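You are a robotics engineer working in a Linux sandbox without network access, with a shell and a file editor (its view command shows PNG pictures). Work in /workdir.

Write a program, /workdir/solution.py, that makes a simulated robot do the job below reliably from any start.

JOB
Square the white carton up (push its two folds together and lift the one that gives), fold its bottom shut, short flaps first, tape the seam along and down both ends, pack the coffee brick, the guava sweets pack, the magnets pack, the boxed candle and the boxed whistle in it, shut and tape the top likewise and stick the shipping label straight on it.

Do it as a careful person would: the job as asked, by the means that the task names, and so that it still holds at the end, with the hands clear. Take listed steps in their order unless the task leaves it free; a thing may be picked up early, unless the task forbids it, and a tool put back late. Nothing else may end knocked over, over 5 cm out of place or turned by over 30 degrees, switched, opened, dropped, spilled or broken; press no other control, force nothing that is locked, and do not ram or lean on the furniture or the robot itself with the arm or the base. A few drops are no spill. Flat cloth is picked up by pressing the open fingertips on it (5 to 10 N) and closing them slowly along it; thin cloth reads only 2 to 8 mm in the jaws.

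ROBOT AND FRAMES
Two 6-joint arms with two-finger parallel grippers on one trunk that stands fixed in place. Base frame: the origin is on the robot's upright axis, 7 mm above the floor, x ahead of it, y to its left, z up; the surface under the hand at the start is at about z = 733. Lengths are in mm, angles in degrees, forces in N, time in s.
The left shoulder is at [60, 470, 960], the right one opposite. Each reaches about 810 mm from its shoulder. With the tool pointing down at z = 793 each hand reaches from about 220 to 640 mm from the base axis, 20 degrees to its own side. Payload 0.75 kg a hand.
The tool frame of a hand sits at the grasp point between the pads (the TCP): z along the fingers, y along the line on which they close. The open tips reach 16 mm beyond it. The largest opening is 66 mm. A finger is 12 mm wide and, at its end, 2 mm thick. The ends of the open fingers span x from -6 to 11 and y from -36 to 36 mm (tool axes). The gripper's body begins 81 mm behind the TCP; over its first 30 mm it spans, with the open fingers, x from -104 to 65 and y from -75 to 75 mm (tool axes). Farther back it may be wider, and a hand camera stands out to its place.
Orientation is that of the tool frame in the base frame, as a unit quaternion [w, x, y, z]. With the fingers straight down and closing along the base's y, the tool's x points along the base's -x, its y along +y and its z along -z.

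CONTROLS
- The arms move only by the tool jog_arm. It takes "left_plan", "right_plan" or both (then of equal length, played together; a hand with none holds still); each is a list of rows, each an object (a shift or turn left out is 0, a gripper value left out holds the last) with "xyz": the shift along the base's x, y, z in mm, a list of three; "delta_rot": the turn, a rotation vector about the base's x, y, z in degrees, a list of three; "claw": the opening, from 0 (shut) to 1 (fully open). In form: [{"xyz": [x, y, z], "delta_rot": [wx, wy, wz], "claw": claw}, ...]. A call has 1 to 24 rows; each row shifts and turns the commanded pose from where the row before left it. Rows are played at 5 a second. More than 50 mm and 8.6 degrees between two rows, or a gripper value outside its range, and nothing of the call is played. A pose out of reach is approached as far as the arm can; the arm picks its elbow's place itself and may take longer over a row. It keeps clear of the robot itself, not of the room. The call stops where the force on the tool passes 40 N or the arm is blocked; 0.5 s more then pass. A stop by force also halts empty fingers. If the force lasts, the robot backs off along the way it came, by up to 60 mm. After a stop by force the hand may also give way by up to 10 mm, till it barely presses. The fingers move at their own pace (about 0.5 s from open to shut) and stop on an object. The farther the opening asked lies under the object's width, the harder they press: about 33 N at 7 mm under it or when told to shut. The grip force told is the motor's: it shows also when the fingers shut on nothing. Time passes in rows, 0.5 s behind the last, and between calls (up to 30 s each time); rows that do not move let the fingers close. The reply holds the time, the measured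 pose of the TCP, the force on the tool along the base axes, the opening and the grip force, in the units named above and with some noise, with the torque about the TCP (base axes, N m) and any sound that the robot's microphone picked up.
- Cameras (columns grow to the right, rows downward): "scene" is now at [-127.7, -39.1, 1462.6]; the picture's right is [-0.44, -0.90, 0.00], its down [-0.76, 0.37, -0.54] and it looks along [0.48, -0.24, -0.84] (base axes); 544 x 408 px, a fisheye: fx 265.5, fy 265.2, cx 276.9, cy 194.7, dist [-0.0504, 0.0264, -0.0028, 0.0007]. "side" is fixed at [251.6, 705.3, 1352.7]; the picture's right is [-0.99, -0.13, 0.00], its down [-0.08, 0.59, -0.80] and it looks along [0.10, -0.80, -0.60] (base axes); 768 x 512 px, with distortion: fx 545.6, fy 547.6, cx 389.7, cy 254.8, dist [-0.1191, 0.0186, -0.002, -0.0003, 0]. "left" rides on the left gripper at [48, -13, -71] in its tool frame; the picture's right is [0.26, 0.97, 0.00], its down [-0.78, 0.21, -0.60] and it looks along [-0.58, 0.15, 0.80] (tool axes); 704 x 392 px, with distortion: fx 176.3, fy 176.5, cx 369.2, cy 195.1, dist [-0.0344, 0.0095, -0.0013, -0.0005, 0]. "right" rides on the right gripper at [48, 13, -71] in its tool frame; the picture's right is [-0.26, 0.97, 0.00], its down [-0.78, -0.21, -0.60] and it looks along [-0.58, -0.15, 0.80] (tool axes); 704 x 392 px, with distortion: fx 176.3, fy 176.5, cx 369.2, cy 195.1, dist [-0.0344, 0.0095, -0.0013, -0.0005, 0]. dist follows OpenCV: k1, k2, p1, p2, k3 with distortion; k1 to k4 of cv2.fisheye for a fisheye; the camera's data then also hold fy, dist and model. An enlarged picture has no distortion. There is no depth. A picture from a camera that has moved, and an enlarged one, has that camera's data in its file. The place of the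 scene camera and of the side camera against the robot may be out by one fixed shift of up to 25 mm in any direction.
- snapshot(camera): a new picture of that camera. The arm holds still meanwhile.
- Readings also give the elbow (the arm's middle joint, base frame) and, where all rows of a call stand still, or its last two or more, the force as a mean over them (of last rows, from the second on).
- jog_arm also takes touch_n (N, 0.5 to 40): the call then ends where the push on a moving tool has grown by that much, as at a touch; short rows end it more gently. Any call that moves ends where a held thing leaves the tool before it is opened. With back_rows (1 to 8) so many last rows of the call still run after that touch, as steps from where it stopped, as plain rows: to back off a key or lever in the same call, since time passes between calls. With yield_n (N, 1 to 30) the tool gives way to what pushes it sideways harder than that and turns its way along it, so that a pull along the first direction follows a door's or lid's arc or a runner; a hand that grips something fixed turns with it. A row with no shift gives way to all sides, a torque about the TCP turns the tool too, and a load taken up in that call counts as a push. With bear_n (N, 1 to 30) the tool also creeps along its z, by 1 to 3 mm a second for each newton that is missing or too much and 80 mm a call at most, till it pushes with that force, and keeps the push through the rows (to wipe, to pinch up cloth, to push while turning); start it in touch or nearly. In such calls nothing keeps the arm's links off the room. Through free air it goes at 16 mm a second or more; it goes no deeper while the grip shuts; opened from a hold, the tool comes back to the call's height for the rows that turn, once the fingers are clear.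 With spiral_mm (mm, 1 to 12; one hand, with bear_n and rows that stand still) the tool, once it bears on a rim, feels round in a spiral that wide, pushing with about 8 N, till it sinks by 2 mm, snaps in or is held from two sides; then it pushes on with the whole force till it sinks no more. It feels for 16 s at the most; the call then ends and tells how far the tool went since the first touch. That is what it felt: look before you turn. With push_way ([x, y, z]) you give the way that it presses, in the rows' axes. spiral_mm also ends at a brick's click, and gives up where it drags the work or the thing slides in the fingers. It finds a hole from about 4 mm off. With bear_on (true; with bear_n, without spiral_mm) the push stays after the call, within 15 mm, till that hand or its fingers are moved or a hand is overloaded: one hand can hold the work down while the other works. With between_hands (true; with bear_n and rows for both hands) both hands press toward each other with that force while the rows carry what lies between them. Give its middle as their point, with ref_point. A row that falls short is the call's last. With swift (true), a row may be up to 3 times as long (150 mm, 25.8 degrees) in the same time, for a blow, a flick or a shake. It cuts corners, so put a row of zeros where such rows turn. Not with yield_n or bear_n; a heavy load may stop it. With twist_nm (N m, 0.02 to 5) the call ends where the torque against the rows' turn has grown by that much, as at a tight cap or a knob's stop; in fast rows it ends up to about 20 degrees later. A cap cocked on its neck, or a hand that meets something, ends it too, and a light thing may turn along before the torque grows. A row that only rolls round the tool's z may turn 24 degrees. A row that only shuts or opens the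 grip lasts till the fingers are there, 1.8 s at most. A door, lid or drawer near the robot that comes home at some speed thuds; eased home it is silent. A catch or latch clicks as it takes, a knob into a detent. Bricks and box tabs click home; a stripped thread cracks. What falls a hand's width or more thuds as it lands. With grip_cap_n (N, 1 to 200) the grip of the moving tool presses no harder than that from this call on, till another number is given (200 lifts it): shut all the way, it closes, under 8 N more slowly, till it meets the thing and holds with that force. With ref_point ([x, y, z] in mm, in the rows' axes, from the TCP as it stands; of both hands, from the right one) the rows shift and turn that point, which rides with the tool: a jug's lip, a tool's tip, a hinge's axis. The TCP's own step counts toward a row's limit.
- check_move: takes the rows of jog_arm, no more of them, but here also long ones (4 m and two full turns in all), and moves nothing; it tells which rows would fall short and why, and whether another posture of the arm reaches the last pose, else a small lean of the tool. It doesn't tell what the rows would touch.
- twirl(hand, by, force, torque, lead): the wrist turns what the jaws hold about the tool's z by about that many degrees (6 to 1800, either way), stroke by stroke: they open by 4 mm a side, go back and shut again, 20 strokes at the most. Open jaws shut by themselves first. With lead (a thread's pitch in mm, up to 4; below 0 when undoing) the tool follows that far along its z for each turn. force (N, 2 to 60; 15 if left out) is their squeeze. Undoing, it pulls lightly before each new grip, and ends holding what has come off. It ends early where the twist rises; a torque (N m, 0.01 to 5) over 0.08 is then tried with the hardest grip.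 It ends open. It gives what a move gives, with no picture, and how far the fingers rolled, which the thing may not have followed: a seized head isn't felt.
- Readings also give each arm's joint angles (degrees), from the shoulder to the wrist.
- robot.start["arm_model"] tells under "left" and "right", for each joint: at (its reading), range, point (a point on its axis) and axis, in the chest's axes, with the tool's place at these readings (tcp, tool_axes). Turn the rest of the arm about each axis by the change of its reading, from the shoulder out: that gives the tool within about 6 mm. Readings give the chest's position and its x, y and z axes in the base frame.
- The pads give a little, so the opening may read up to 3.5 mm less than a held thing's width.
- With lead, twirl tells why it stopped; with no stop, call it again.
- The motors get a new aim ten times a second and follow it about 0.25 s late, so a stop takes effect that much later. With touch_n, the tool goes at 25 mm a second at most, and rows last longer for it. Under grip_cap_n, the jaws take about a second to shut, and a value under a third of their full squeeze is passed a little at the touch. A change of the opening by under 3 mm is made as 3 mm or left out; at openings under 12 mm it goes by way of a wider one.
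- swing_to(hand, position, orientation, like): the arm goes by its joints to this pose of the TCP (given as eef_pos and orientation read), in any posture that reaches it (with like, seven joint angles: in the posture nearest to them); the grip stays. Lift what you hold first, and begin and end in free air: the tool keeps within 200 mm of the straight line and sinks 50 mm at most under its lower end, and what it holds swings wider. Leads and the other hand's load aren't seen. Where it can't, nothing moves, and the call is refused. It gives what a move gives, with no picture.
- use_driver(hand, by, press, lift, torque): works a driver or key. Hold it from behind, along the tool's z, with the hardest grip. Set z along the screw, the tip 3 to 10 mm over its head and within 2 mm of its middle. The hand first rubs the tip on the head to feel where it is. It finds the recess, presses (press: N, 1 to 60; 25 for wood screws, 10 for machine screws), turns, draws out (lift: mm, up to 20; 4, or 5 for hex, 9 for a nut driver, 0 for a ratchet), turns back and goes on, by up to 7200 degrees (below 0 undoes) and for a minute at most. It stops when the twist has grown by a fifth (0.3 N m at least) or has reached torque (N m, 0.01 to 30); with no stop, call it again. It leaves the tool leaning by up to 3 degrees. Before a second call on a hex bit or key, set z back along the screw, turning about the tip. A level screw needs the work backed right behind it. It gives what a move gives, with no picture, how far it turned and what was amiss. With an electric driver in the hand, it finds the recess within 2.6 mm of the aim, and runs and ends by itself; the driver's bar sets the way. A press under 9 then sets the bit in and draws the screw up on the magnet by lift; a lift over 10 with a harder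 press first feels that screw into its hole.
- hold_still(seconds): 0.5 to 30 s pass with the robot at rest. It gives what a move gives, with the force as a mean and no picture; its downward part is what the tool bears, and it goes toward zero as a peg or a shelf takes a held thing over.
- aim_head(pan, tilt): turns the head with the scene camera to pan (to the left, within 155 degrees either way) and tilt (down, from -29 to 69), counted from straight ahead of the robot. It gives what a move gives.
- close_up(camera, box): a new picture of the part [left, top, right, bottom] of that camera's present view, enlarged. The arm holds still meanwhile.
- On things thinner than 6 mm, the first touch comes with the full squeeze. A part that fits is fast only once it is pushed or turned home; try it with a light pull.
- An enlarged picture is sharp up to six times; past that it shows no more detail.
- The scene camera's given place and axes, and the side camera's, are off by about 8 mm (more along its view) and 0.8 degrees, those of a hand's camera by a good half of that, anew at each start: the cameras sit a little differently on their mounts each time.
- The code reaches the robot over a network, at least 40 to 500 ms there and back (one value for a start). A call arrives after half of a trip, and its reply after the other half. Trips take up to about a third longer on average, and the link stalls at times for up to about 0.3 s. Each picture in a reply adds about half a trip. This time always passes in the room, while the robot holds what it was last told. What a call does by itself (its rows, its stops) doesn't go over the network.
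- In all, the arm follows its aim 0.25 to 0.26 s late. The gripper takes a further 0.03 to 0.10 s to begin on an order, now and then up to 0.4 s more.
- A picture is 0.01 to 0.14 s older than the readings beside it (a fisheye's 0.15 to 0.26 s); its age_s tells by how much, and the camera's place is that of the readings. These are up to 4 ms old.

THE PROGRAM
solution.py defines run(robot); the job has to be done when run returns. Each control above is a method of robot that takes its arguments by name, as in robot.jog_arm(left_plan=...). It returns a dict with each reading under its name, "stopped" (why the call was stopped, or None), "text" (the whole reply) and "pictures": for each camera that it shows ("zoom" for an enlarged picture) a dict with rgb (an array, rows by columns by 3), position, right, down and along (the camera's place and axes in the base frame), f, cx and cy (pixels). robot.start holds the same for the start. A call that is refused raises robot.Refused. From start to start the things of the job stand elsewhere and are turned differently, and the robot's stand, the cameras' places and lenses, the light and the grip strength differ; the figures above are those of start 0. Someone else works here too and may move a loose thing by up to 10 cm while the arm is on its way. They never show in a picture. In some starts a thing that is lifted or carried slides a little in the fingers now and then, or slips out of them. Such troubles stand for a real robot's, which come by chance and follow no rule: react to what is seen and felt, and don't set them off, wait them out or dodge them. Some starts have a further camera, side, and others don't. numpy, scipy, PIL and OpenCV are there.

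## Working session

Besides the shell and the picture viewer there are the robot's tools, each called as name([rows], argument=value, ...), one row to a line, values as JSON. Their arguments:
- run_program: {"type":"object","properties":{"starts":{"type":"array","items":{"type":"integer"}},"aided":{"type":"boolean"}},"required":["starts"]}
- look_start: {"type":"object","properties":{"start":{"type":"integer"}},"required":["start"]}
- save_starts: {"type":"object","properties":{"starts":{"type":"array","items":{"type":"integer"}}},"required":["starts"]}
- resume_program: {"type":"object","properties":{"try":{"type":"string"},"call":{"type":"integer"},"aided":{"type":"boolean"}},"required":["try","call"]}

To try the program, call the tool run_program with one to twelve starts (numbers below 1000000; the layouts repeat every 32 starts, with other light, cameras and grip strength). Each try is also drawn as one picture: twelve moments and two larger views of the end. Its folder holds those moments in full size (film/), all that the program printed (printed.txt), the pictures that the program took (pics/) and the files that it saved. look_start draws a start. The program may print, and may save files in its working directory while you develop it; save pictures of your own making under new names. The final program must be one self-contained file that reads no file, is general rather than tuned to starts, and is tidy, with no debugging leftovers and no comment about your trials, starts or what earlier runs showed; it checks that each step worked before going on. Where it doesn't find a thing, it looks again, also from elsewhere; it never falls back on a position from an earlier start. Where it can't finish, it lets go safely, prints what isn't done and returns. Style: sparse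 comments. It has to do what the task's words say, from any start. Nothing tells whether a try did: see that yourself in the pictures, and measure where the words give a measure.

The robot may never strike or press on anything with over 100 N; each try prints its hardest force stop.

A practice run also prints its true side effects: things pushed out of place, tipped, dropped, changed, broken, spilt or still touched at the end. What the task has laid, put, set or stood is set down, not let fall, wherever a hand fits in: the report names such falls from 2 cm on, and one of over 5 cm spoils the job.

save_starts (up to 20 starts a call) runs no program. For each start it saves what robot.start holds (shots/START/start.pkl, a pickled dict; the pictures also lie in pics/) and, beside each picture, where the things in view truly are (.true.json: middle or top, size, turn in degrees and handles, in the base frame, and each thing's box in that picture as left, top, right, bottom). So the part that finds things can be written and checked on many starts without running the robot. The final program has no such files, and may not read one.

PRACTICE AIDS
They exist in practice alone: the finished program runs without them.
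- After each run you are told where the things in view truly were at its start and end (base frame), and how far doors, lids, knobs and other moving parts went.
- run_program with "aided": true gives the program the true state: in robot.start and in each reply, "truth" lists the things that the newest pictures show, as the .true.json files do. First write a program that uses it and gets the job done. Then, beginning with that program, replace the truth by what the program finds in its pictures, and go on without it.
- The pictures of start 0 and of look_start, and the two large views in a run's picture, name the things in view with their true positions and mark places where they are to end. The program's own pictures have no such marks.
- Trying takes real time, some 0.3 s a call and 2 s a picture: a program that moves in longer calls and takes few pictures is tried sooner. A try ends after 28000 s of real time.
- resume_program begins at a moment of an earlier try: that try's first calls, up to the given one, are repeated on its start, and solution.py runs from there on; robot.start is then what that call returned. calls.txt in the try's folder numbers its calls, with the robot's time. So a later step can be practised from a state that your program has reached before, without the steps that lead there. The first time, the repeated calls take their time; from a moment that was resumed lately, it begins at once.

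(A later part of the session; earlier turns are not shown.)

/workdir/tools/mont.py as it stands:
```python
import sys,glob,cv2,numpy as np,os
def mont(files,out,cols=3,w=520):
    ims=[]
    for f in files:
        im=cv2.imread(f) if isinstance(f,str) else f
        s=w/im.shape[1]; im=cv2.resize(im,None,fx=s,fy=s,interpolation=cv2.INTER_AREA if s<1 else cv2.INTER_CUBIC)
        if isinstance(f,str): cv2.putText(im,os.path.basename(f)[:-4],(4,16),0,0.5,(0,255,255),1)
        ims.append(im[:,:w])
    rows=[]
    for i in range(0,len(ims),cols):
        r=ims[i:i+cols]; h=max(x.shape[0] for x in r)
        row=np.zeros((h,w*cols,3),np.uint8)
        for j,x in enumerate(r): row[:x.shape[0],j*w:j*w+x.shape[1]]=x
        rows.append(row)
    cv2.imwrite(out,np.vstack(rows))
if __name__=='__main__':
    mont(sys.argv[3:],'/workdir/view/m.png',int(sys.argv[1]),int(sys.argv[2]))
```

```bash
cd /workdir && ls runs/122_start145 | tail -30; tail -30 runs/122_start145/log.txt | cut -c1-300; cat src/t_label.py
```

```text
o_0661_0.jpg
o_0663_0.jpg
o_0664_0.jpg
o_0665_0.jpg
o_0680_0.jpg
o_0682_0.jpg
o_0683_0.jpg
o_0684_0.jpg
o_0699_0.jpg
o_0701_0.jpg
o_0702_0.jpg
o_0703_0.jpg
o_0718_0.jpg
o_0720_0.jpg
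o_0721_0.jpg
o_0722_0.jpg
o_0737_0.jpg
o_0739_0.jpg
o_0740_0.jpg
o_0741_0.jpg
o_0756_0.jpg
o_0758_0.jpg
o_0759_0.jpg
o_0760_0.jpg
pics
printed.txt
solution.py
trace.pkl
v_0264_tape.jpg
v_0591_tape.jpg
684 t1509 easiest left (55,) 13.76 (63 27 90 10 28 -15) 
696 t1539 done  [-0.2 37.8 -0.2] yaw -1 tilt 0 [-0.9  0.1] tips (-47 36 24) (-369 186 243) F (0 0 -4) (1 0 -4) 65.90 {}
699 t1546 see_stuck_label 15/34! FAILED
699 t1546 TROUBLE the label is not to be seen stick_label:2734>see_stuck_label:1515
701 t1548 see_carton 71/87 at (353 -82 109) err (1 7 1 2) skew -2 (90 90 90 90) W88 B[90? 90? 90? 90?] T[90? 90 90? 90?]
702 t1548 see_carton 72/87 at (352 -83 108) err (1 7 1 2) skew -2 (90 90 90 90) W88 B[90? 90? 90? 90?] T[90? 90 90? 90?]
703 t1548 see_gun 121/134 (0 1 -0; 0.3)
703 t1548 easiest left (55,) 13.76 (63 27 90 10 28 -16) 
715 t1578 done  [-0.7 37.7 -0.2] yaw -1 tilt 0 [-0.9  0.1] tips (-47 37 20) (-369 184 242) F (0 0 -4) (1 0 -3) 65.90 {}
718 t1585 see_stuck_label 15/34! FAILED
718 t1585 TROUBLE the label is not to be seen stick_label:2734>see_stuck_label:1515
720 t1588 see_carton 73/87 at (353 -83 109) err (1 7 1 2) skew -2 (90 90 90 90) W88 B[90? 90? 90? 90?] T[90? 90 90? 90?]
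721 t1588 see_carton 73/87 at (352 -83 109) err (1 7 1 2) skew -2 (90 90 90 90) W88 B[90? 90? 90? 90?] T[90? 90 90? 90?]
722 t1588 see_gun 122/134 (0 1 -0; 0.3)
722 t1588 easiest left (55,) 13.76 (63 27 90 10 28 -15) 
734 t1618 done  [-0.9 38.  -0.2] yaw -1 tilt 0 [-0.9  0.1] tips (-48 34 22) (-368 185 243) F (0 0 -4) (1 1 -2) 65.90 {}
737 t1625 see_stuck_label 16/34! FAILED
737 t1625 TROUBLE the label is not to be seen stick_label:2734>see_stuck_label:1515
739 t1627 see_carton 73/87 at (353 -84 109) err (1 7 1 2) skew -2 (90 90 90 90) W88 B[90? 90? 90? 90?] T[90? 90 90? 90?]
740 t1627 see_carton 74/87 at (352 -84 109) err (1 7 1 2) skew -1 (90 90 90 90) W88 B[90? 90? 90? 90?] T[90? 90 90? 90?]
741 t1627 see_gun 124/135 (0 1 -0; 0.2)
741 t1627 easiest left (55,) 13.75 (64 27 90 9 28 -14) 
753 t1658 done  [-0.2 38.  -0.2] yaw -0 tilt 0 [-0.9  0.1] tips (-49 35 22) (-366 189 243) F (0 1 -4) (2 -1 -2) 65.90 {}
756 t1664 see_stuck_label 15/34! FAILED
756 t1664 TROUBLE the label is not to be seen stick_label:2734>see_stuck_label:1515
758 t1667 see_carton 73/87 at (353 -84 109) err (1 7 1 2) skew -2 (90 90 90 90) W88 B[90? 90? 90? 90?] T[90? 90 90? 90?]
759 t1667 see_carton 72/87 at (352 -84 109) err (1 7 1 2) skew -2 (90 90 90 90) W88 B[90? 90? 90? 90?] T[90? 90 90? 90?]
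760 t1667 see_gun 123/135 (0 1 -0; 0.3)
761 t1671 GAVE UP Failed('the label is not to be seen') main:2987>attempt:2777>stick_label:2734>see_stuck_label:1515
761 t1671 END real 2543
# ---------------------------------------------------------------- the label

LABEL_SPOT = vec(0, 36, 0)
LABEL_PINCH = vec(-44, 0, 0)
LABEL_DROOP = 37
LABEL_CHOICES = (0, 10, -10), (22, 30), (90, -90)


def label_pinch(label, head, pitch, roll):
    """The way to the label's overhanging end, and the way on which it peels off."""
    grip = label @ fingertip(LABEL_PINCH, pointing(head, pitch, roll))
    return [shifted(grip, -back * label[:3, 0]) for back in (40, 24, 0)] + [shifted(backed(grip, 45), 75 * Z)]


def dab(lid, x, z, lean):
    return lid @ fingertip(LABEL_SPOT + [x, 0, z], pointing(180, lean))


def dabs(lid, lean):
    return [dab(lid, x, z, lean) for x, z in ((45, 40), (45, 0), (-48, 0), (-48, 30))]


def way_to_label(job, place):
    """Score, choice and joints of the best pinch from which the label gets onto the carton at this place."""
    (left, right), lid = job.body.arms, moved_to(job.lid, place)
    boxes = job.room("carton", "label") + carton_boxes(moved_to(job.carton, place), job.upper, job.lower)
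    ways = []
    for score, choice, q in ranked(right, partial(label_pinch, job.label), LABEL_CHOICES, boxes, 36):
        laid = [label_pinch(lid @ pose(LABEL_SPOT + by), *choice)[2] for by in ((16, 0, 100), (0, 0, 0), (-160, 0, 100))]
        if right.joints(laid, np.sign(q[4])) is not None and entry(left, dabs(shifted(lid, vec(12, -25, 0)), 45)) is not None:
            ways.append((min(score, 12) - abs(choice[0]) / 3 - distance_from(job.carton, place) / 100, choice, q))
    return max(ways, key=lambda way: way[0], default=(-99, None, None))


def take_label(job):
    body, (left, right) = job.body, job.body.arms
    x, y, head = place_of(job.carton)
    places = [(x, y, head)] + [(job.places["packing"][0] + 15, y, head) for y in range(-80, 131, 30)]
    bring(job, slide_carton, max(places, key=lambda place: way_to_label(job, place)[0]), 25)
    job.park(left)
    _, choice, q = way_to_label(job, place_of(job.carton))
    log("plan label", ii(place_of(job.carton)), _, choice)
    job.fly((right, q, 36))
    *before, grip, off = label_pinch(job.see_label(right), *choice)
    for T in *before, grip:
        body.line(right, T, step=6)
        body.settle(right)
    body.grip(right, 0, grip_cap_n=200)
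    job.label_grip = inv(job.label) @ grip
    right.held = np.c_[apply(inv(job.label_grip), [(-15, 0, -15), (15, 0, -35)]), (42, 42)]
    body.line(right, off, step=5, learn=False)


def over_spot(job, back, height):
    return job.lid @ pose(LABEL_SPOT + [back, 0, height]) @ job.label_grip


def lay_label(job):
    """The label's free end meets the lid first; the hand keeps hold of the other."""
    body, right, at = job.body, job.body.right, partial(over_spot, job)
    job.see_carton()
    job.fly((right, [at(-160, 100), at(16, 100), at(0, 5), at(-50, 10)], None))
    body.settle(right)
    if not succeeds(job.see_held_label) and succeeds(job.see_label):
        job.label_grip = None
        raise Failed("the label stayed on its feeder")
    body.line(right, at(16, 100), at(16, 80), step=10)
    body.settle(right)
    job.label_laid, right.held = True, Arm.held
    body.line(right, at(16, 55), at(9, 40), at(3, 20), at(0, 7), step=4, learn=False)
    trace_label(job, "laid")


def press_label(job):
    """In dabs, since wiping would drag the carton along."""
    body, (left, right) = job.body, job.body.arms
    (lean,), q = easiest(left, partial(dabs, job.lid), [(45, 55, 65)], job.room("carton"), 44)
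    at = partial(dab, job.lid, lean=lean)

    def press(x):
        body.line(left, shifted(left.target, 12 * Z), at(x, 12), at(x, 0), step=7, learn=False)
        body.play(stroke(left, [at(x, 0)] * 2, push=pushing(-8 * Z)))

    job.fly((left, q, 44))
    press(45)
    press(22)
    if not right.opening:
        body.line(right, over_spot(job, 0, 9), learn=False)
        body.grip(right, 8)
        body.line(right, over_spot(job, -32, 10), step=4, learn=False)
        body.line(right, over_spot(job, -100, 80))
    for x in (0, -24, -48):
        press(x)
    body.line(left, at(-48, 30))
    trace_label(job, "done")
```

```bash
cd /workdir && cat src/m_job.py; cat tools/vis.py; grep -n "see_stuck" runs/12[0-2]_start*/log.txt | cut -c1-150
```

```text
# ---------------------------------------------------------------- what is known of the work

CAMERAS = "scene", "left", "right"


class Job:
    def __init__(self, body, table):
        self.body, self.table = body, table
        self.top = self.carton = self.gun = self.gun_home = self.label = self.label_grip = self.carried = None
        self.skew, self.upper, self.lower = FLAT, np.zeros(4), np.zeros(4)
        self.things, self.packed, self.places = {}, {}, {}
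        self.platform, self.leaflet, self.overview, self.missed = PLATFORM, [], [], []
        self.tape_laid = self.label_laid = False

    @property
    def lid(self):
        """The frame of the shut upper face: x to the left end, y toward the robot."""
        return self.carton @ pose([0, 0, HALF_HEIGHT + BOARD / 2])

    @property
    def gun_held(self):
        return any(arm.load for arm in self.body.arms)

    def furniture(self):
        return [(pose([600, 0, self.table - 50]), vec(1200, 2000, 100)), self.platform, *ARM_BASES]

    def fixtures(self, *without):
        boxes = list(self.leaflet)
        if self.label is not None and "label" not in without:
            boxes.append((self.label @ pose([14, 0, -37]), vec(144, 120, 76)))
        if self.gun is not None and not self.gun_held and "tape gun" not in without:
            boxes += [(self.gun @ pose(middle), vec(*size)) for middle, size in GUN_BOXES]
        return boxes

    def room(self, *without):
        boxes = self.furniture() + self.fixtures(*without) + [box for name, box in self.things.items() if name not in without]
        if self.carton is not None and "carton" not in without:
            boxes += carton_boxes(self.carton, self.upper, self.lower, self.skew)
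        return boxes

    def inland(self, points):
        """How far these points lie within the table's edge."""
        return (self.top[1] / 2 - np.abs(apply(inv(self.top[0]), points)[..., :2])).min(-1)

    def fly(self, *goals, without=()):
        """Takes arms to (arm, joints or the poses to follow next, opening) through free air."""
        goals = [(arm, entry(arm, to) if isinstance(to, list) else to, width) for arm, to, width in goals]
        for arm, q, _ in goals:
            if q is None:
                raise Failed(f"the {arm.name} arm does not reach")
        self.overview = []
        travel(self.body, self.room(*without), *goals)

    def park(self, *arms):
        away = [(arm, PARKED, OPENING) for arm in arms or self.body.arms if joint_distance(arm.aim, PARKED) > 10 and not len(arm.held)]
        if away:
            self.fly(*away)

    def look(self, camera, name=None, points=None):
        """A picture, enlarged around the points if they are far, with all that may hide the named thing in it."""
        body = self.body
        wide = points is None or camera != "scene" and norm(points.mean(0) - getattr(body, camera).pose[:3, 3]) < 180
        picture = body.snapshot(camera) if wide else body.close_up(camera, points)
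        picture.balanced = np.float32(picture.rgb * body.balance[camera])
        centres, radii = zip(*[arm_spheres(arm, arm.q, arm.width, bare=True) for arm in body.arms])
        picture.spheres = np.hstack(centres)[0], np.hstack(radii)
        picture.boxes = [(self.platform[0], self.platform[1] + 4)] + (self.room(name)[2:] if name else [])
        return picture

    def whole_table(self):
        self.overview = self.overview or [self.look("scene", None, part + self.table * Z) for part in TABLE_PARTS]
        return self.overview

    def likely(self, name, height, outlines, turns, pictures):
        plan = Plan(self.table + height, cell=4.0)
        alike = [box for other, box in self.things.items() if other != name and THINGS[other][1] in outlines]
        free = np.minimum(self.inland(plan.points) + 25, gaps(plan.points, 0, self.fixtures(name) + alike)) > 12
        return candidates(pictures, plan, outlines, turns, 3, free)

    def seek(self, name, span, refine, expected, guesses=None, hands=(), solids=None):
        """What refine(pictures, pose) finds at the expected pose, or else at one of the guesses for the whole table.

        Given its solids, the thing is also sought as it might have fallen."""
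        def closely(T, cameras, least=23, refine=refine, span=span):
            result = refine([self.look(camera, name, apply(T, span)) for camera in cameras], T)
            if sure(*result[-2:], least):
                yield result

        def sightings():
            if expected is not None:
                yield from closely(expected, ["scene"] + [arm.name for arm in hands], 14)
            for cameras in (CAMERAS[:1], CAMERAS) if guesses else ():
                self.park()
                pictures = self.whole_table() + [self.look(camera) for camera in cameras[1:]]
                for T in guesses(pictures) + [expected] * (expected is not None):
                    yield from closely(T, cameras)
            if guesses and solids:
                fallen = partial(fit_fallen, solids=solids, table=self.table, rests=self.room(name))
                for T in self.likely(name, 25, {solids[0].colour: circle(0, 0, 30)}, [0], pictures):
                    yield from closely(T, CAMERAS, refine=fallen, span=box_corners([2.2, 2.2, 0.6]) * span.max())

        fair = []
        for *state, found, seen in sightings():
            fair.append((found / seen, state))
            if found > 0.64 * seen:
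                break
        if not fair:
            raise Failed(f"the {name} is not to be seen")
        return max(fair, key=lambda sighting: sighting[0])[1]

    def see_carton(self, *hands, anywhere=False, by=fit_carton):
        def refine(pictures, C):
            return by(pictures, C, *shape)

        def guesses(pictures):
            if self.carton is None:
                outline = {"white": rectangle((414, 270))}
                return [T @ pose(R=rx(-90)) for T in self.likely("carton", 7, outline, range(45, 136, 5), pictures)]
            C, *shape[:], _, _ = search_carton(pictures, self.carton, self.skew, self.upper, self.lower)
            return [C]

        if self.carton is not None:
            self.carton, self.skew, self.upper, self.lower = seated(self.table, self.carton, self.skew, self.upper, self.lower)
        shape = [self.skew, self.upper, self.lower]
        boxes = carton_boxes(np.eye(4), self.upper, self.lower, self.skew)
        if anywhere or by is not fit_carton:
            boxes += carton_boxes(np.eye(4), skew=50 * anywhere)
        span = np.vstack([apply(T, box_corners(size + 50)) for T, size in boxes])
        self.carton, self.skew, self.upper, self.lower = self.seek("carton", span, refine, self.carton, anywhere and guesses, hands)
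        return self.carton

    def see_gun(self, *hands, anywhere=False):
        def guesses(pictures):
            parts = {"red": rectangle((136, 40), (-88, -17)), "not wood": circle(36, 8, 64)}
            return [shifted(T, -32 * Z) for T in self.likely("tape gun", 32, parts, range(0, 360, 10), pictures)]

        def refine(pictures, T):
            if self.lies_flat(T):
                return fit_pose(pictures, levelled(T, self.table), GUN_SOLIDS, on_table(12, 6))
            return fit_pose(pictures, T, GUN_SOLIDS, [6] * 6)

        self.gun, = self.seek("tape gun", GUN_SPAN, refine, self.gun, anywhere and guesses, hands, GUN_SOLIDS)
        return self.gun

    def lies_flat(self, T, height=0):
        return norm(offset(T, levelled(T, self.table + height))) < 12

    def see_label(self, *hands, anywhere=False):
        def guesses(pictures):
            feeder = {"black": rectangle((200, 140))}
            return [T @ pose([-20, 0, 37]) for T in self.likely("label", 38, feeder, range(-60, 61, 10), pictures)]

        refine = partial(fit_pose, solids=LABEL_SOLIDS, spread=on_table(14, 10))
        self.label, = self.seek("label", box_corners([220, 190, 0]), refine, self.label, anywhere and guesses, hands)
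        return self.label

    def see_thing(self, name, *hands, anywhere=False):
        place, size = self.things.get(name, (None, vec(*THINGS[name][0])))
        solids = [block(size, THINGS[name][1], piece=12)]

        def refine(pictures, T):
            ground = levelled(T, self.table + 10 * self.over_carton(T))
            either = size[2] > size[1] + 5 or anywhere and size[1] > size[2] + 5
            sides = [pose(size[2] / 2 * Z), pose(size[1] / 2 * Z, rx(90))][:1 + either]
            fits = [fit_pose(pictures, ground @ pose(R=rz(turn)) @ side, solids, on_table(10, 14), inv(side))
                    for side in sides for turn in (0, -35, 35, 90)[:1 + 3 * anywhere]]
            if not self.lies_flat(T, size[2] / 2):
                fits.append(fit_pose(pictures, T, solids, [6] * 6))
            return max(fits, key=lambda fit: merit(fit) - fit[0][2, 3] / 6 + min(lowest([(fit[0], size)]), self.table - 5))

        guesses = partial(self.likely, name, size[2] / 2, {solids[0].colour: rectangle(size + 20)}, range(0, 180, 15))
        if anywhere and place is not None and place[2, 2] < cos(12):  # one picture does not tell how a thing leans
            place = None
        T, = self.seek(name, box_corners([180, 180, 40]), refine, place, anywhere and guesses, hands, solids)
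        self.things[name] = face_up(T, size)
        return self.things[name]

    def shows_colour(self, name, arm):
        """Whether a thing is where it was put, for places too dark and narrow to see its edges."""
        place, size = self.things[name]
        pictures = [self.look(camera, name, apply(place, box_corners(size + 80))) for camera in ("scene", arm.name)]
        shown, seen = colour_at(pictures, apply(place, Plan(size[2] / 2, -size[:2] / 2, size[:2] / 2).points), THINGS[name][1])
        return shown.sum() >= 0.08 * seen.sum()

    def over_carton(self, T, margin=0):
        extent = (207, np.inf, 135) if self.skew > 75 else (HALF_LENGTH, HALF_WIDTH, HALF_HEIGHT)
        return np.all(np.abs(apply(inv(self.carton), T[:3, 3])) + margin < extent)

    def see_held(self, name, arm, grip):
        """The grip that the hand truly has on a thing."""
        size = self.things[name][1]
        askew = np.clip(3 * (arm.width - size[1]), 1.5, 14)
        refine = partial(fit_pose, solids=[block(size, THINGS[name][1], piece=12)], spread=(7, 1.5, 6, askew, 12, askew), pivot=grip)
        T, = self.seek(name, box_corners(size + 70), refine, arm.pose @ inv(grip), hands=[arm])
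        return inv(T) @ arm.pose

    def see_held_gun(self, arm, grip, sags=(0,)):
        def refine(pictures, T):
            pivot = grip @ pose([3.5, 0, 6.6])
            return best_fit(fit_pose(pictures, T @ pivot @ pose(R=ry(-sag)) @ inv(pivot), GUN_SOLIDS, (6, 6, 6, 3, 6, 4), pivot)
                            for sag in sags)

        T, = self.seek("tape gun", GUN_SPAN, refine, arm.pose @ inv(grip))
        return inv(T) @ arm.pose

    def see_held_label(self):
        """Finds the grip on the label as it will be once that lies flat."""
        pinch, right, grip = pose(LABEL_PINCH), self.body.right, self.label_grip

        def refine(pictures, hanging):
            def model(x, droop=LABEL_DROOP):
                return [right.pose @ inv(grip) @ pinch @ pose(x[:3], rz(x[3]) @ ry(droop + x[4]) @ rx(x[5])) @ inv(pinch)]
            x, found, seen = fit(pictures, LABEL_SOLIDS, model, (5, 10, 2, 8, 8, 2))
            return model(x * [1, 1, 0, 1, 0, 0], 0)[0], found, seen

        T, = self.seek("label", box_corners([170, 150, 70]) - 35 * Z, refine, right.pose @ inv(grip))
        self.label_grip = inv(T) @ right.pose
        return self.label_grip

    def see_stuck_label(self):
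        refine = partial(fit_pose, solids=LABEL_SOLIDS, spread=on_table(10, 8))
        T, = self.seek("label", box_corners([220, 190, 0]), refine, self.lid @ pose(LABEL_SPOT + Z))
        return inv(self.lid) @ T

    def survey(self):
        wide = self.look("scene")
        self.platform = find_platform(self.whole_table())
        self.top = find_table(wide, self.table)
        self.leaflet = find_leaflet(wide, self.top[0])
        for see in self.sightings():
            see(anywhere=True)
        self.gun_home = self.gun

    def sightings(self):
        yield partial(self.see_carton, by=fit_flaps)
        if self.label_grip is None:
            yield self.see_label
        if not self.gun_held:
            yield self.see_gun
        yield from [partial(self.see_thing, name) for name in THINGS if name not in self.packed]

    def look_round(self):
        """What is hidden is taken to lie where it was last seen."""
        for see in self.sightings():
            with suppress(Failed):
                see(anywhere=True)
exec(open('/workdir/tools/load.py').read())
def woodof(ps):
    v=np.concatenate([p.rgb.reshape(-1,1,3) for p in ps]); h,s,l=hsv(v); return np.median(v[(h>=10)&(h<=20)&(s>70)&(s<170)&(l>60)],0)
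AL,AR=arms()
def prep(p,wood,ql=PARKED,qr=PARKED,wl=66,wr=66,boxes=()):
    p.balanced=np.float32(p.rgb*WOOD/wood); a,b=arm_spheres(AL,ql,wl),arm_spheres(AR,qr,wr); p.spheres=(np.r_[a[0][0],b[0][0]],np.r_[a[1],b[1]]); p.boxes=[PLATFORM,*boxes]; return p
def sheet(ims,n,name='m',k=1):
    ims=[cv2.resize(i,None,fx=k,fy=k,interpolation=cv2.INTER_AREA) for i in ims]
    h,w=max(i.shape[0] for i in ims),max(i.shape[1] for i in ims); ims=[cv2.copyMakeBorder(i,0,h-i.shape[0],0,w-i.shape[1],0) for i in ims]; ims+=[ims[0]*0]*(-len(ims)%n)
    cv2.imwrite(f'/workdir/view/{name}.png',np.vstack([np.hstack(ims[i:i+n]) for i in range(0,len(ims),n)]))
def again(pat,ims=None,**more):
    """repeats the kept see_* calls with the present code"""
    global SPY
    class S: n=t=0
    for f in sorted(glob.glob('/workdir/runs/'+pat)):
        SPY=S(); (before,looks),SPY.T=loads(open(f,'rb').read()); SPY.fresh=set(SPY.T); SPY.T.setdefault('right wall',{'now':90}); job,m,a,k=loads(before); k.pop('flaps',0) and k.update(by=fit_flaps); k.update(more); _RATIO.clear(); _OV.clear()
        def look(c,*_,**__):
            if not looks: raise Failed('no more pictures')
            c,p=looks.pop(0); p.balanced=np.float32(p.rgb*job.body.balance[c]); return p
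        job.look=look; job.park=lambda *a:None
        try: v=versus(job,m,a,getattr(Job,m)(job,*a,**k))
        except (Failed,ValueError) as e: v=(str(e)[:30],)
        print(f[14:-4].replace('/kp_',' ').replace('start',''),*_RATIO,*v)
        if ims is not None: ims+=_OV
runs/122_start145/log.txt:224:642 t1427 see_stuck_label 17/34! FAILED
runs/122_start145/log.txt:225:642 t1427 TROUBLE the label is not to be seen stick_label:2734>see_stuck_label:1515
runs/122_start145/log.txt:231:661 t1467 see_stuck_label 15/34! FAILED
runs/122_start145/log.txt:232:661 t1467 TROUBLE the label is not to be seen stick_label:2734>see_stuck_label:1515
runs/122_start145/log.txt:238:680 t1506 see_stuck_label 15/34! FAILED
runs/122_start145/log.txt:239:680 t1506 TROUBLE the label is not to be seen stick_label:2734>see_stuck_label:1515
runs/122_start145/log.txt:245:699 t1546 see_stuck_label 15/34! FAILED
runs/122_start145/log.txt:246:699 t1546 TROUBLE the label is not to be seen stick_label:2734>see_stuck_label:1515
runs/122_start145/log.txt:252:718 t1585 see_stuck_label 15/34! FAILED
runs/122_start145/log.txt:253:718 t1585 TROUBLE the label is not to be seen stick_label:2734>see_stuck_label:1515
runs/122_start145/log.txt:259:737 t1625 see_stuck_label 16/34! FAILED
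runs/122_start145/log.txt:260:737 t1625 TROUBLE the label is not to be seen stick_label:2734>see_stuck_label:1515
runs/122_start145/log.txt:266:756 t1664 see_stuck_label 15/34! FAILED
runs/122_start145/log.txt:267:756 t1664 TROUBLE the label is not to be seen stick_label:2734>see_stuck_label:1515
runs/122_start145/log.txt:271:761 t1671 GAVE UP Failed('the label is not to be seen') main:2987>attempt:2777>stick_label:2734>see_stuck_label:1515
runs/122_start151/log.txt:220:614 t1477 see_stuck_label 24/34 (1 42 1) 0.72 (-0 0 1; 0.3)
runs/122_start152/log.txt:223:615 t1316 see_stuck_label 24/34 (1 42 1) 0.43 (-0 0 1; 0.5)
runs/122_start153/log.txt:215:627 t1176 see_stuck_label 24/34 (0 38 1) 0.72 (-0 -0 1; 0.1)
runs/122_start154/log.txt:231:683 t1314 see_stuck_label 26/34 (-3 37 1) 0.01 (-0 2 1; 0.6)
runs/122_start155/log.txt:237:662 t1347 see_stuck_label 26/34 (-1 36 1) -0.50 (-0 -0 1; 0.2)
runs/122_start156/log.txt:276:766 t1555 see_stuck_label 23/34 (-1 39 1) 0.28 (-1 -0 1; -0.6)
runs/122_start157/log.txt:209:606 t1146 see_stuck_label 25/34 (0 38 1) -0.01 (-1 -2 1; -0.0)
runs/122_start158/log.txt:238:650 t1447 see_stuck_label 24/34 (-1 40 1) 0.81 (-0 0 1; -0.0)
runs/122_start159/log.txt:249:725 t1301 see_stuck_label 23/34 (1 41 1) -0.09 (-1 -0 1; -0.7)
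runs/122_start161/log.txt:249:727 t1459 see_stuck_label 26/34 (-1 38 1) 0.15 (-0 -1 1; -0.3)
```

```bash
cd /workdir && cat src/g_sight.py src/f_fit.py
```

```text
# ---------------------------------------------------------------- finding the things

TABLE = vec(750, 1210)
THINGS = {"coffee brick": ((100, 55, 36), "red"), "guava sweets pack": ((100, 50, 30), "pink"), "boxed candle": ((85, 40, 38), "yellow"),
          "boxed whistle": ((60, 45, 34), "green"), "magnets pack": ((70, 50, 24), "blue")}
GUN_SOLIDS = [block((127, 20.5, 31), "red", (-88, -17, 29), 11), Solid(circle(36, 8, 54.5), 5, 54, "tape"),
              Solid([*circle(141, -52, 12.5, 10), (75, -25), (80, 0)], 5, 53, "tape"),
              Solid(circle(36, 8, 37.5), 53, 54.3, "red"), Solid(circle(141, -52, 12, 10), 54, 58, "black")]
GUN_SPAN = box_corners([370, 170, 90]) + 29 * Z
LABEL_SOLIDS = [block((114, 76, 0.4), "white", piece=12)]
CARTON_SOLIDS = [block(size, "grey", piece=28) for _, size in carton_boxes(np.eye(4))]
SEAM_TAPE = block((250, 48, 41), "brown", (0, 0, HALF_HEIGHT - 18), 28)


def rectangle(size, middle=(0, 0)):
    return box_corners([*size[:2], 0])[::2, :2] + middle


def fit_pose(pictures, T, solids, spread, pivot=np.eye(4)):
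    """The pose near T of a rigid thing; the spread is that of shifts and turns along the axes of its pivot."""
    def model(x):
        return [T @ pivot @ nudged(np.eye(4), x) @ inv(pivot)] * len(solids)
    x, found, seen = fit(pictures, solids, model, spread)
    return model(x)[0], found, seen


def on_table(shift, turn):
    return shift, shift, 0.7, 0.2, 0.2, turn


def merit(fit):
    *_, found, seen = fit
    return found - 0.45 * seen


best_fit = partial(max, key=merit)


def sure(found, seen, least):
    return found >= max(np.clip(0.45 * seen + 7, 14, least), 0.52 * seen)


def fit_fallen(pictures, T, solids, table, rests, count=10000):
    """The pose of a thing that may lie any way up on these boxes, if the first picture shows its main colour at T.

    The first of several solids may hang over the table's edge."""
    def borne(points):
        return points[:, 2].min() > table - 12 and gaps(points, 0, rests).min() < 16

    random, ray = np.random.default_rng(0), T[:3, 3] - pictures[0].eye
    feet = np.vstack([solid.pieces[:, 0] for solid in solids[1:] or solids])
    turns = Rotation.from_quat(random.normal(size=(count, 4))).as_matrix()
    spots = random.choice(np.vstack([random.choice(s.pieces[:, 0], (500, 4)).mean(1) for s in solids if s.colour == solids[0].colour]), count)
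    places = T[:3, 3] - np.einsum("nij,nj->ni", turns, spots)
    places += np.outer(table + random.exponential(9, count) - places[:, 2] - (turns[:, 2] @ feet.T).min(1), ray / ray[2])
    cover = 0
    for solid, colour in zip(solids, (solids[0].colour, "not wood", "tape")):
        inner = 0.8 * random.choice(solid.pieces[:, 0], 40) + 0.2 * solid.pieces.mean((0, 1))
        shown, seen = colour_at(pictures, inner @ turns.swapaxes(1, 2) + places[:, None], colour)
        cover += (shown - 0.3 * seen).mean(1)
    fits = [(pose(places[k], turns[k]), 0, 0) for k in np.argsort(cover)[-70:]]
    for number, spread in ((70, 14), (12, 12), (4, 5)) if cover.max() > 0 else ():
        fits = [fit_pose(pictures, T, solids, [spread] * 6) for T, _, _ in fits[-number:]]
        fits = sorted(((T, found * borne(apply(T, feet)), seen) for T, found, seen in fits), key=merit)
    return fits[-1]


def levelled(T, height):
    return pose([*T[:2, 3], height], rz(heading(T[:3, 0])))


def face_up(T, size):
    """The same box with its z axis up, or toward the robot if it stands on end."""
    roll = max(range(0, 360, 90), key=lambda a: T[:3, :3] @ rx(a) @ Z @ [-0.2, 0, 1])
    return T @ pose(R=rx(roll)), size[[0, 2, 1]] if roll % 180 else size


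def find_platform(pictures):
    """The arms' platform ends where its even grey gives way to the table."""
    T, size = PLATFORM
    across = np.arange(-20, 21)
    points = apply(T, size / 2 * [1, 0, 1]) + across[:, None, None] * X + np.arange(-300, 301, 4)[:, None] * Y
    changes = sum(np.abs(np.diff(np.float32(p.sample(points)), axis=0)).sum((1, 2)) for p in pictures)
    return shifted(T, across[changes.argmax()] * X), size


def find_table(picture, height):
    """Pose and size of the table's top."""
    plan = Plan(height, (0, -1000), (1100, 800), 8.0)
    T, = candidates([picture], plan, {"table": rectangle(TABLE)}, range(-30, 31), share=0.5)
    shown, seen = colour_at([picture], plan.points, "table")
    local, limits = apply(inv(T), plan.points)[..., :2], np.array([-TABLE / 2, TABLE / 2])

    def score(limits):
        return ((shown - seen / 2) * ramp(np.minimum(local - limits[0], limits[1] - local).min(2), plan.cell)).sum()

    for edge in np.eye(4).reshape(4, 2, 2):
        limits = max((limits + edge * d for d in sorted(range(-96, 97, 4), key=abs)), key=score)
    return T @ pose([*limits.mean(0), 0]), limits[1] - limits[0]


def find_leaflet(picture, top):
    """The box of the instructions that lean at the back of the table, if they are seen."""
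    lean, size = pose(133 * Z, ry(27)), vec(4, 420, 297)
    refine = partial(fit_pose, [picture], solids=[block(size, "grey", piece=24)], pivot=inv(lean))
    T = best_fit(refine(top @ pose([x, y, 0]) @ lean, spread=on_table(35, 3)) for x in (110, 170, 230) for y in range(-350, 351, 70))[0]
    T, found, seen = refine(T, spread=on_table(10, 3))
    log("leaflet", found, seen, ii(apply(inv(top), T[:3, 3])))
    return [(T, size + 12)] if found > max(20, 0.75 * seen) else []


def lying(C):
    return abs(C[2, 2]) < 0.5


def sealed(folds):
    """Only flaps that are known to be taped down are given a fold of exactly 90."""
    return bool(np.all(folds == 90))


def skewed(C, skew, to):
    return C @ ground_frame(np.eye(4), skew) @ inv(ground_frame(np.eye(4), to)) if lying(C) else C


def seated(height, C, skew, upper, lower):
    """The state of a carton that rests at this height. Its upper end is the one that faces up or the robot."""
    if C[2, 2] < C[2, 1]:
        C, skew, upper, lower = C @ pose(R=rx(180)), -skew, lower[[0, 3, 2, 1]], 45 * np.round(upper[[0, 3, 2, 1]] / 45)
    return shifted(C, (height - lowest(carton_boxes(C, 0 * upper, lower, skew))) * Z), skew, upper, lower


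def fit_carton(pictures, C, skew, upper, lower, shift=14, turn=4, bend=6):
    """Pose, skew and folds of the carton on the table near these."""
    def state(x):
        return nudged(skewed(C, skew, skew + x[3]), vec(*x[:2], 0, 0, 0, x[2])), skew + x[3], upper + x[4:] * (not sealed(upper))

    def model(x):
        T, skew, upper = state(x)
        return [part for part, _ in carton_boxes(T, upper, lower, skew)] + [T] * sealed(upper)

    upper = upper * (upper > 8)
    loose = np.where((upper > 15) & (np.abs(upper - 90) > 3), bend, 1.0) if skew < 80 else [0.1] * 4
    spread = [shift, shift, turn, 0.1 if skew > 85 else bend if lying(C) else 1.5, *loose]
    x, found, seen = fit(pictures, CARTON_SOLIDS + [SEAM_TAPE] * sealed(upper), model, spread)
    return *state(x), lower, found, seen


def fit_flaps(pictures, C, skew, upper, lower):
    """As fit_carton, for flaps that may stand at any angle."""
    best = fit_carton(pictures, *fit_carton(pictures, C, skew, upper, lower)[:4])
    for k, proof in ((1, 6), (3, 3), (0, 3), (2, 3)) if best[1] < 45 and not sealed(upper) else ():
        if k % 2 and not lying(C) or best[2][1::2].max() < 25:
            other = best_fit(fit_carton(pictures, *best[:2], np.where(np.arange(4) == k, fold, best[2]), lower, bend=12)
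                             for fold in (0, 45, 90 if k % 2 else 95))
            best = other if merit(other) > merit(best) + proof else best
    return best


def search_carton(pictures, C, skew, upper, lower):
    """As fit_flaps, for a carton that has been pushed about, has toppled or has sunk together."""
    table = lowest(carton_boxes(C, 0 * upper, lower, skew))
    states = [seated(table, C @ pose(R=rx(roll)), skew, upper, lower) for roll in (0, 90, -90) if abs(skew) < 15 or not roll]
    if lying(C) and upper[1] < 30:
        states += [(skewed(C, skew, to), to, upper * (to < 45), lower) for to in (FLAT, 60, 30, 4) if abs(to - skew) > 5]
    for reach, step, turns in (50, 50, [0]), (180, 60, (-40, -20, 0, 20, 40)):
        moves = itertools.product(*[range(-reach, reach + 1, step)] * 2, [0], [0], [0], turns)
        fits = sorted((fit_carton(pictures, nudged(T, move), *shape, 25, 10, 10) for move in moves for T, *shape in states), key=merit)
        best = fit_flaps(pictures, *best_fit(fit_carton(pictures, *rough[:4]) for rough in fits[-6:])[:4])
        if best[4] > 0.66 * best[5]:
            break
    return best
# ---------------------------------------------------------------- fitting shapes to pictures

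WOOD = vec(1.32, 1, 0.73)
HUES = {"red": (3.5, 8, 0.4), "pink": (335, 19, 0.28), "blue": (212, 25, 0.3), "green": (135, 40, 0.3), "yellow": (52, 14, 0.42),
        "wood": (28, 9, 0.28), "tape": (25, 9, 0.68), "brown": (26, 16, 0.4)}


def ramp(value, width):
    return np.clip(0.5 + value / width, 0, 1)


def likeness(rgb, colour):
    """From 0 to 1, for colours balanced so that the table's wood is WOOD."""
    h, s, v = np.moveaxis(cv2.cvtColor(np.float32(rgb), cv2.COLOR_RGB2HSV), -1, 0)
    if colour in HUES:
        hue, within, least = HUES[colour]
        h = h + 30 * (s - 0.55) * (colour == "yellow")  # in shade only its saturation tells yellow from wood
        return ramp(within - np.abs(wrap(h - hue)), 5) * ramp(s - least, 0.12) * ramp(v - 0.14, 0.08)
    if colour == "table":
        return np.maximum(likeness(rgb, "wood"), likeness(rgb, "grey") / 2)
    if colour == "not wood":
        return 1 - likeness(rgb, "wood") * (1 - likeness(rgb, "tape"))
    return {"grey": ramp(0.3 - s, 0.2) * ramp(v - 0.4, 0.3), "white": ramp(0.2 - s, 0.15) * ramp(v - 1, 0.4),
            "black": ramp(0.75 - v - 0.7 * s, 0.25)}[colour]


class Solid:
    """A prism over a convex outline, with its edges cut into short pieces."""

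    def __init__(self, outline, low, high, colour, piece=16.0):
        outline = np.float32(outline)
        outline = np.c_[cv2.convexHull(outline)[:, 0], np.zeros(len(cv2.convexHull(outline)))]
        following = np.roll(outline, -1, 0)
        outward = np.cross(following - outline, Z)
        outward /= norm(outward, axis=1)[:, None]
        self.colour = colour
        self.normals, self.levels = np.r_[outward, [Z, -Z]], np.r_[(outward * outline).sum(1), high, -low]
        edges = [(a + z * Z, b + z * Z) for z in (low, high) for a, b in zip(outline, following)]
        edges += [(a + low * Z, a + high * Z) for a in outline]
        cuts = [np.linspace(a, b, int(np.ceil(norm(b - a) / piece)) + 1) for a, b in edges if norm(b - a) > 5]
        self.pieces = np.concatenate([np.stack([c[:-1], c[1:]], 1) for c in cuts])

    def hit(self, T, eye, rays):
        """How far along each ray it is met, and on which face."""
        slopes = rays @ (T[:3, :3] @ self.normals.T) + 1e-9
        t = (self.levels - self.normals @ apply(inv(T), eye)) / slopes
        entering = np.where(slopes < 0, t, -np.inf)
        first = entering.max(-1)
        return np.where((first > 0) & (first <= np.where(slopes > 0, t, np.inf).min(-1)), first, 9.0), entering.argmax(-1)


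def block(size, colour, middle=(0, 0, 0), piece=16.0):
    corners = box_corners(size) + middle
    return Solid(corners[::2, :2], corners[0, 2], corners[1, 2], colour, piece)


def circle(x, y, radius, corners=24):
    return np.array([(x + radius * cos(a), y + radius * sin(a)) for a in np.arange(corners) * 360 / corners])


def edge_evidence(picture, solids, poses, reach):
    """The pieces of edge in view (solid, place on it, normal in the picture), how well each shows at each offset, and its weight.

    Pieces that fall together in the picture share their weight."""
    owner = np.concatenate([[k] * len(s.pieces) for k, s in enumerate(solids)])
    local = np.concatenate([s.pieces for s in solids])
    ends = np.concatenate([apply(T, s.pieces) for s, T in zip(solids, poses)])
    rays = ends.mean(1) - picture.eye
    uv = picture.project(ends)
    keep = (norm(uv[:, 1] - uv[:, 0], axis=1) > 3) & np.all((uv > 4) & (uv < vec(*picture.rgb.shape[1::-1]) - 5), (1, 2))
    keep &= ~picture.hidden(ends.mean(1))
    for s, T in zip(solids, poses):
        keep[keep] = s.hit(T, picture.eye, rays[keep])[0] > 1 - 1.5 / norm(rays[keep], axis=1)
    owner, local, ends, rays, uv = [a[keep] for a in (owner, local, ends, rays, uv)]
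    across = np.cross(ends[:, 1] - ends[:, 0], rays)
    across *= 0.8 / norm(across, axis=1)[:, None]
    depth, face = np.swapaxes([s.hit(T, picture.eye, np.stack([rays - across, rays + across])) for s, T in zip(solids, poses)], 0, 1)
    front = depth.argmin(0)
    faces = np.concatenate([s.normals @ T[:3, :3].T for s, T in zip(solids, poses)])
    facing = faces[np.cumsum([0] + [len(s.normals) for s in solids])[front] + np.take_along_axis(face, front[None], 0)[0].astype(int)]
    depth = depth.min(0)
    colours = np.where(depth < 9, np.array([s.colour for s in solids])[front], "")
    step = ((depth[0, :, None] * (rays - across) - depth[1, :, None] * (rays + across)) * facing[0]).sum(1)
    keep = (colours[0] != colours[1]) | ((facing[0] * facing[1]).sum(1) < 0.85) | (np.abs(step) > 2.5)
    if not keep.any():
        return None
    normal = (uv[:, 1] - uv[:, 0])[:, ::-1] * [1, -1]
    normal *= (np.sign((normal * (picture.project(ends[:, 0] + across) - uv[:, 0])).sum(1)) / norm(normal, axis=1))[:, None]
    along = np.linspace(uv[keep, 0], uv[keep, 1], 7)[1:-1, :, None] + normal[keep, None] * np.arange(-reach - 5, reach + 6)[:, None]
    strips = np.mean([cv2.remap(picture.balanced, np.float32(a), None, cv2.INTER_LINEAR, borderMode=cv2.BORDER_REPLICATE) for a in along], 0)
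    light = np.log(strips + 0.15)
    contrast = norm(light[:, 6:-4] - light[:, 4:-6], axis=2)
    evidence = contrast / (contrast + 0.25)
    for colour in set(colours.ravel()) - {""}:
        sums = np.cumsum(likeness(strips, colour), 1)
        rise = (sums[:, 9:-1] - sums[:, 5:-5] - sums[:, 4:-6] + sums[:, :-10]) / 4
        evidence += 0.7 * np.maximum(rise * (1.0 * (colours[1, keep] == colour) - (colours[0, keep] == colour))[:, None], -0.2)
    normal, middle, length = normal[keep], uv[keep].mean(1), norm(uv[keep, 1] - uv[keep, 0], axis=1)
    apart = middle[:, None] - middle
    together = (np.abs((apart * normal).sum(2)) < 5) & (norm(apart, axis=2) < length / 2 + 1) & (np.abs(normal @ normal.T) > 0.95)
    return owner[keep], local[keep].mean(1), normal, np.float32(evidence), 1 / together.sum(0)


def fit(pictures, solids, model, spread):
    """The values, near 0 by their spread, for which model() poses the solids as the pictures show them.

    Returns them with the number of pieces of edge that bear them out, and the number in view."""
    random = np.random.default_rng(0)
    spread = vec(*spread)
    x = np.zeros(len(spread))
    for width, reach, smooth in ((1, 60, 2.5), (0.4, 24, 1.5), (0.12, 8, 0.7)):
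        poses = np.array([model(spread * (x + d)) for d in np.r_[[0 * x], 0.01 * np.eye(len(x))]])
        slopes, rows, weights = [], [], []
        for picture in pictures:
            seen = edge_evidence(picture, solids, poses[0], reach)
            if seen:
                owner, local, normal, evidence, weight = seen
                uv = picture.project(np.einsum("knij,nj->kni", poses[:, owner, :3], np.c_[local, np.ones(len(local))]))
                slopes.append(((uv[1:] - uv[0]) * normal).sum(2) / 0.01)
                rows.append(evidence)
                weights += list(weight)
        if not rows:
            return spread * x, 0, 0
        slopes, rows = np.hstack(slopes), np.vstack(rows)

        def read(rows, steps):
            columns = np.float32(steps @ slopes + reach)
            return cv2.remap(rows, columns, 0 * columns + np.arange(len(rows), dtype=np.float32), cv2.INTER_LINEAR)

        best, steps = 0 * x, width * random.normal(size=(1500, len(x)))
        for k in range(9):
            scores = read(cv2.GaussianBlur(rows, (31, 1), smooth * max(2 - k / 3, 1)), steps).sum(1) - 0.5 * ((x + steps) ** 2).sum(1)
            elite = steps[np.argsort(-scores)[:40]]
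            best, (a, b, c) = elite[0], elite[random.integers(40, size=(3, 400))]
            steps = np.r_[elite, [0 * x], a + (0.6 * (b - c) + 0.03 * width * random.normal(size=a.shape)) * (random.random(a.shape) < 0.8)]
        x, found = x + best, read(cv2.dilate(rows, np.ones((1, 3))), best[None])[0]
    inner = [(0.9 * s.pieces + 0.1 * s.pieces.mean((0, 1)), T) for s, T in zip(solids, model(spread * x)) if s.colour == solids[0].colour]
    shown, seen = colour_at(pictures, np.concatenate([apply(T, points) for points, T in inner]), solids[0].colour)
    return spread * x, (found > 0.55) @ weights * (shown.sum() >= 0.2 * seen.sum()), sum(weights)


def colour_at(pictures, points, colour):
    """For a grid of points, in how many pictures each has this colour, and in how many it is in view."""
    sights = [p.sample(points, np.dstack([likeness(p.balanced, colour), np.ones(p.rgb.shape[:2], np.float32)]))
              * ~p.hidden(points)[..., None] for p in pictures]
    return np.moveaxis(np.sum(sights, 0), 2, 0)


def candidates(pictures, plan, outlines, turns, count=1, allowed=True, share=0.08):
    """The poses on a plan at which the outlines best cover their colours, and little around them does."""
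    half = int(max(norm(outline, axis=1).max() for outline in outlines.values()) / plan.cell) + 6
    scores = np.zeros((len(turns), *plan.points.shape[:2]), np.float32)
    for colour, outline in outlines.items():
        shown, seen = colour_at(pictures, plan.points, colour)
        signs = np.float32((shown * allowed - share * seen) / np.maximum(seen, 1))
        for score, turn in zip(scores, turns):
            corners = np.int32(np.round(outline @ rz(turn)[:2, :2].T / plan.cell + half))
            pattern = cv2.fillConvexPoly(np.zeros((2 * half + 1,) * 2, np.float32), cv2.convexHull(corners[:, ::-1].copy()), 1)
            kernel = (1.7 * pattern - 0.7 * cv2.dilate(pattern, np.ones((9, 9)))) / pattern.sum()
            score += cv2.filter2D(signs, -1, kernel, borderType=cv2.BORDER_CONSTANT)
    score, found = np.where(allowed, scores.max(0), -1), []
    for _ in range(count):
        cell = np.unravel_index(score.argmax(), score.shape)
        found.append(pose(plan.points[cell], rz(turns[scores.argmax(0)[cell]])))
        cv2.circle(score, cell[::-1], half // 2 + 4, -1, -1)
    return found
```

View /workdir/runs/122_start145/o_0699_0.jpg

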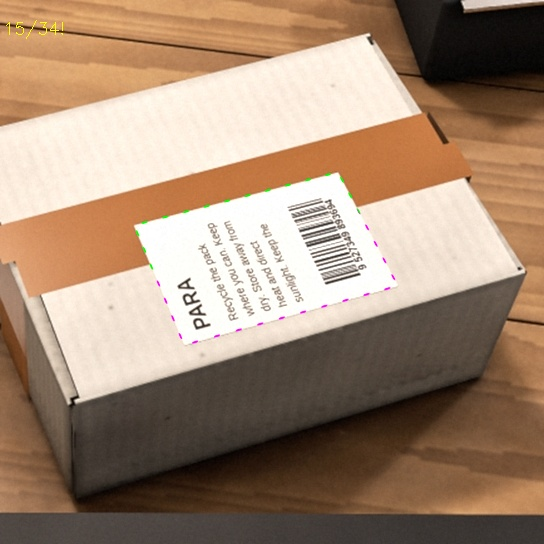

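```bash
cd /workdir && fs=""; for s in 151 152 153 154 155 156 157 158 159 161; do n=$(grep see_stuck runs/122_start$s/log.txt | head -1 | cut -d' ' -f1); fs="$fs runs/122_start$s/o_$(printf %04d $n)_0.jpg"; done; python3 tools/mont.py 5 300 $fs; grep -n "HALF_WIDTH\b" src/*.py | head -3; ls runs/122_start145/kp_* | tail -8; ls runs/122_start151/kp_* | tail -3
```

```text
src/e_room.py:42:HALF_LENGTH, HALF_WIDTH, HALF_HEIGHT, FLAP, BOARD = 122.0, 87.0, 50.5, 86.5, 4.0
src/e_room.py:50:        wall = pose((2 - k) * (rz(-skew) @ vec(0, HALF_WIDTH - 2, 0) + 2 * Y), rz(90 * k))
src/e_room.py:59:        span = 2 * (HALF_LENGTH if k % 2 else HALF_WIDTH)
runs/122_start145/kp_0737_see_stuck_label.pkl
runs/122_start145/kp_0739_see_carton.pkl
runs/122_start145/kp_0740_see_carton.pkl
runs/122_start145/kp_0741_see_gun.pkl
runs/122_start145/kp_0756_see_stuck_label.pkl
runs/122_start145/kp_0758_see_carton.pkl
runs/122_start145/kp_0759_see_carton.pkl
runs/122_start145/kp_0760_see_gun.pkl
runs/122_start151/kp_0593_see_held_label.pkl
runs/122_start151/kp_0614_see_stuck_label.pkl
runs/122_start151/kp_0616_see_gun.pkl
```

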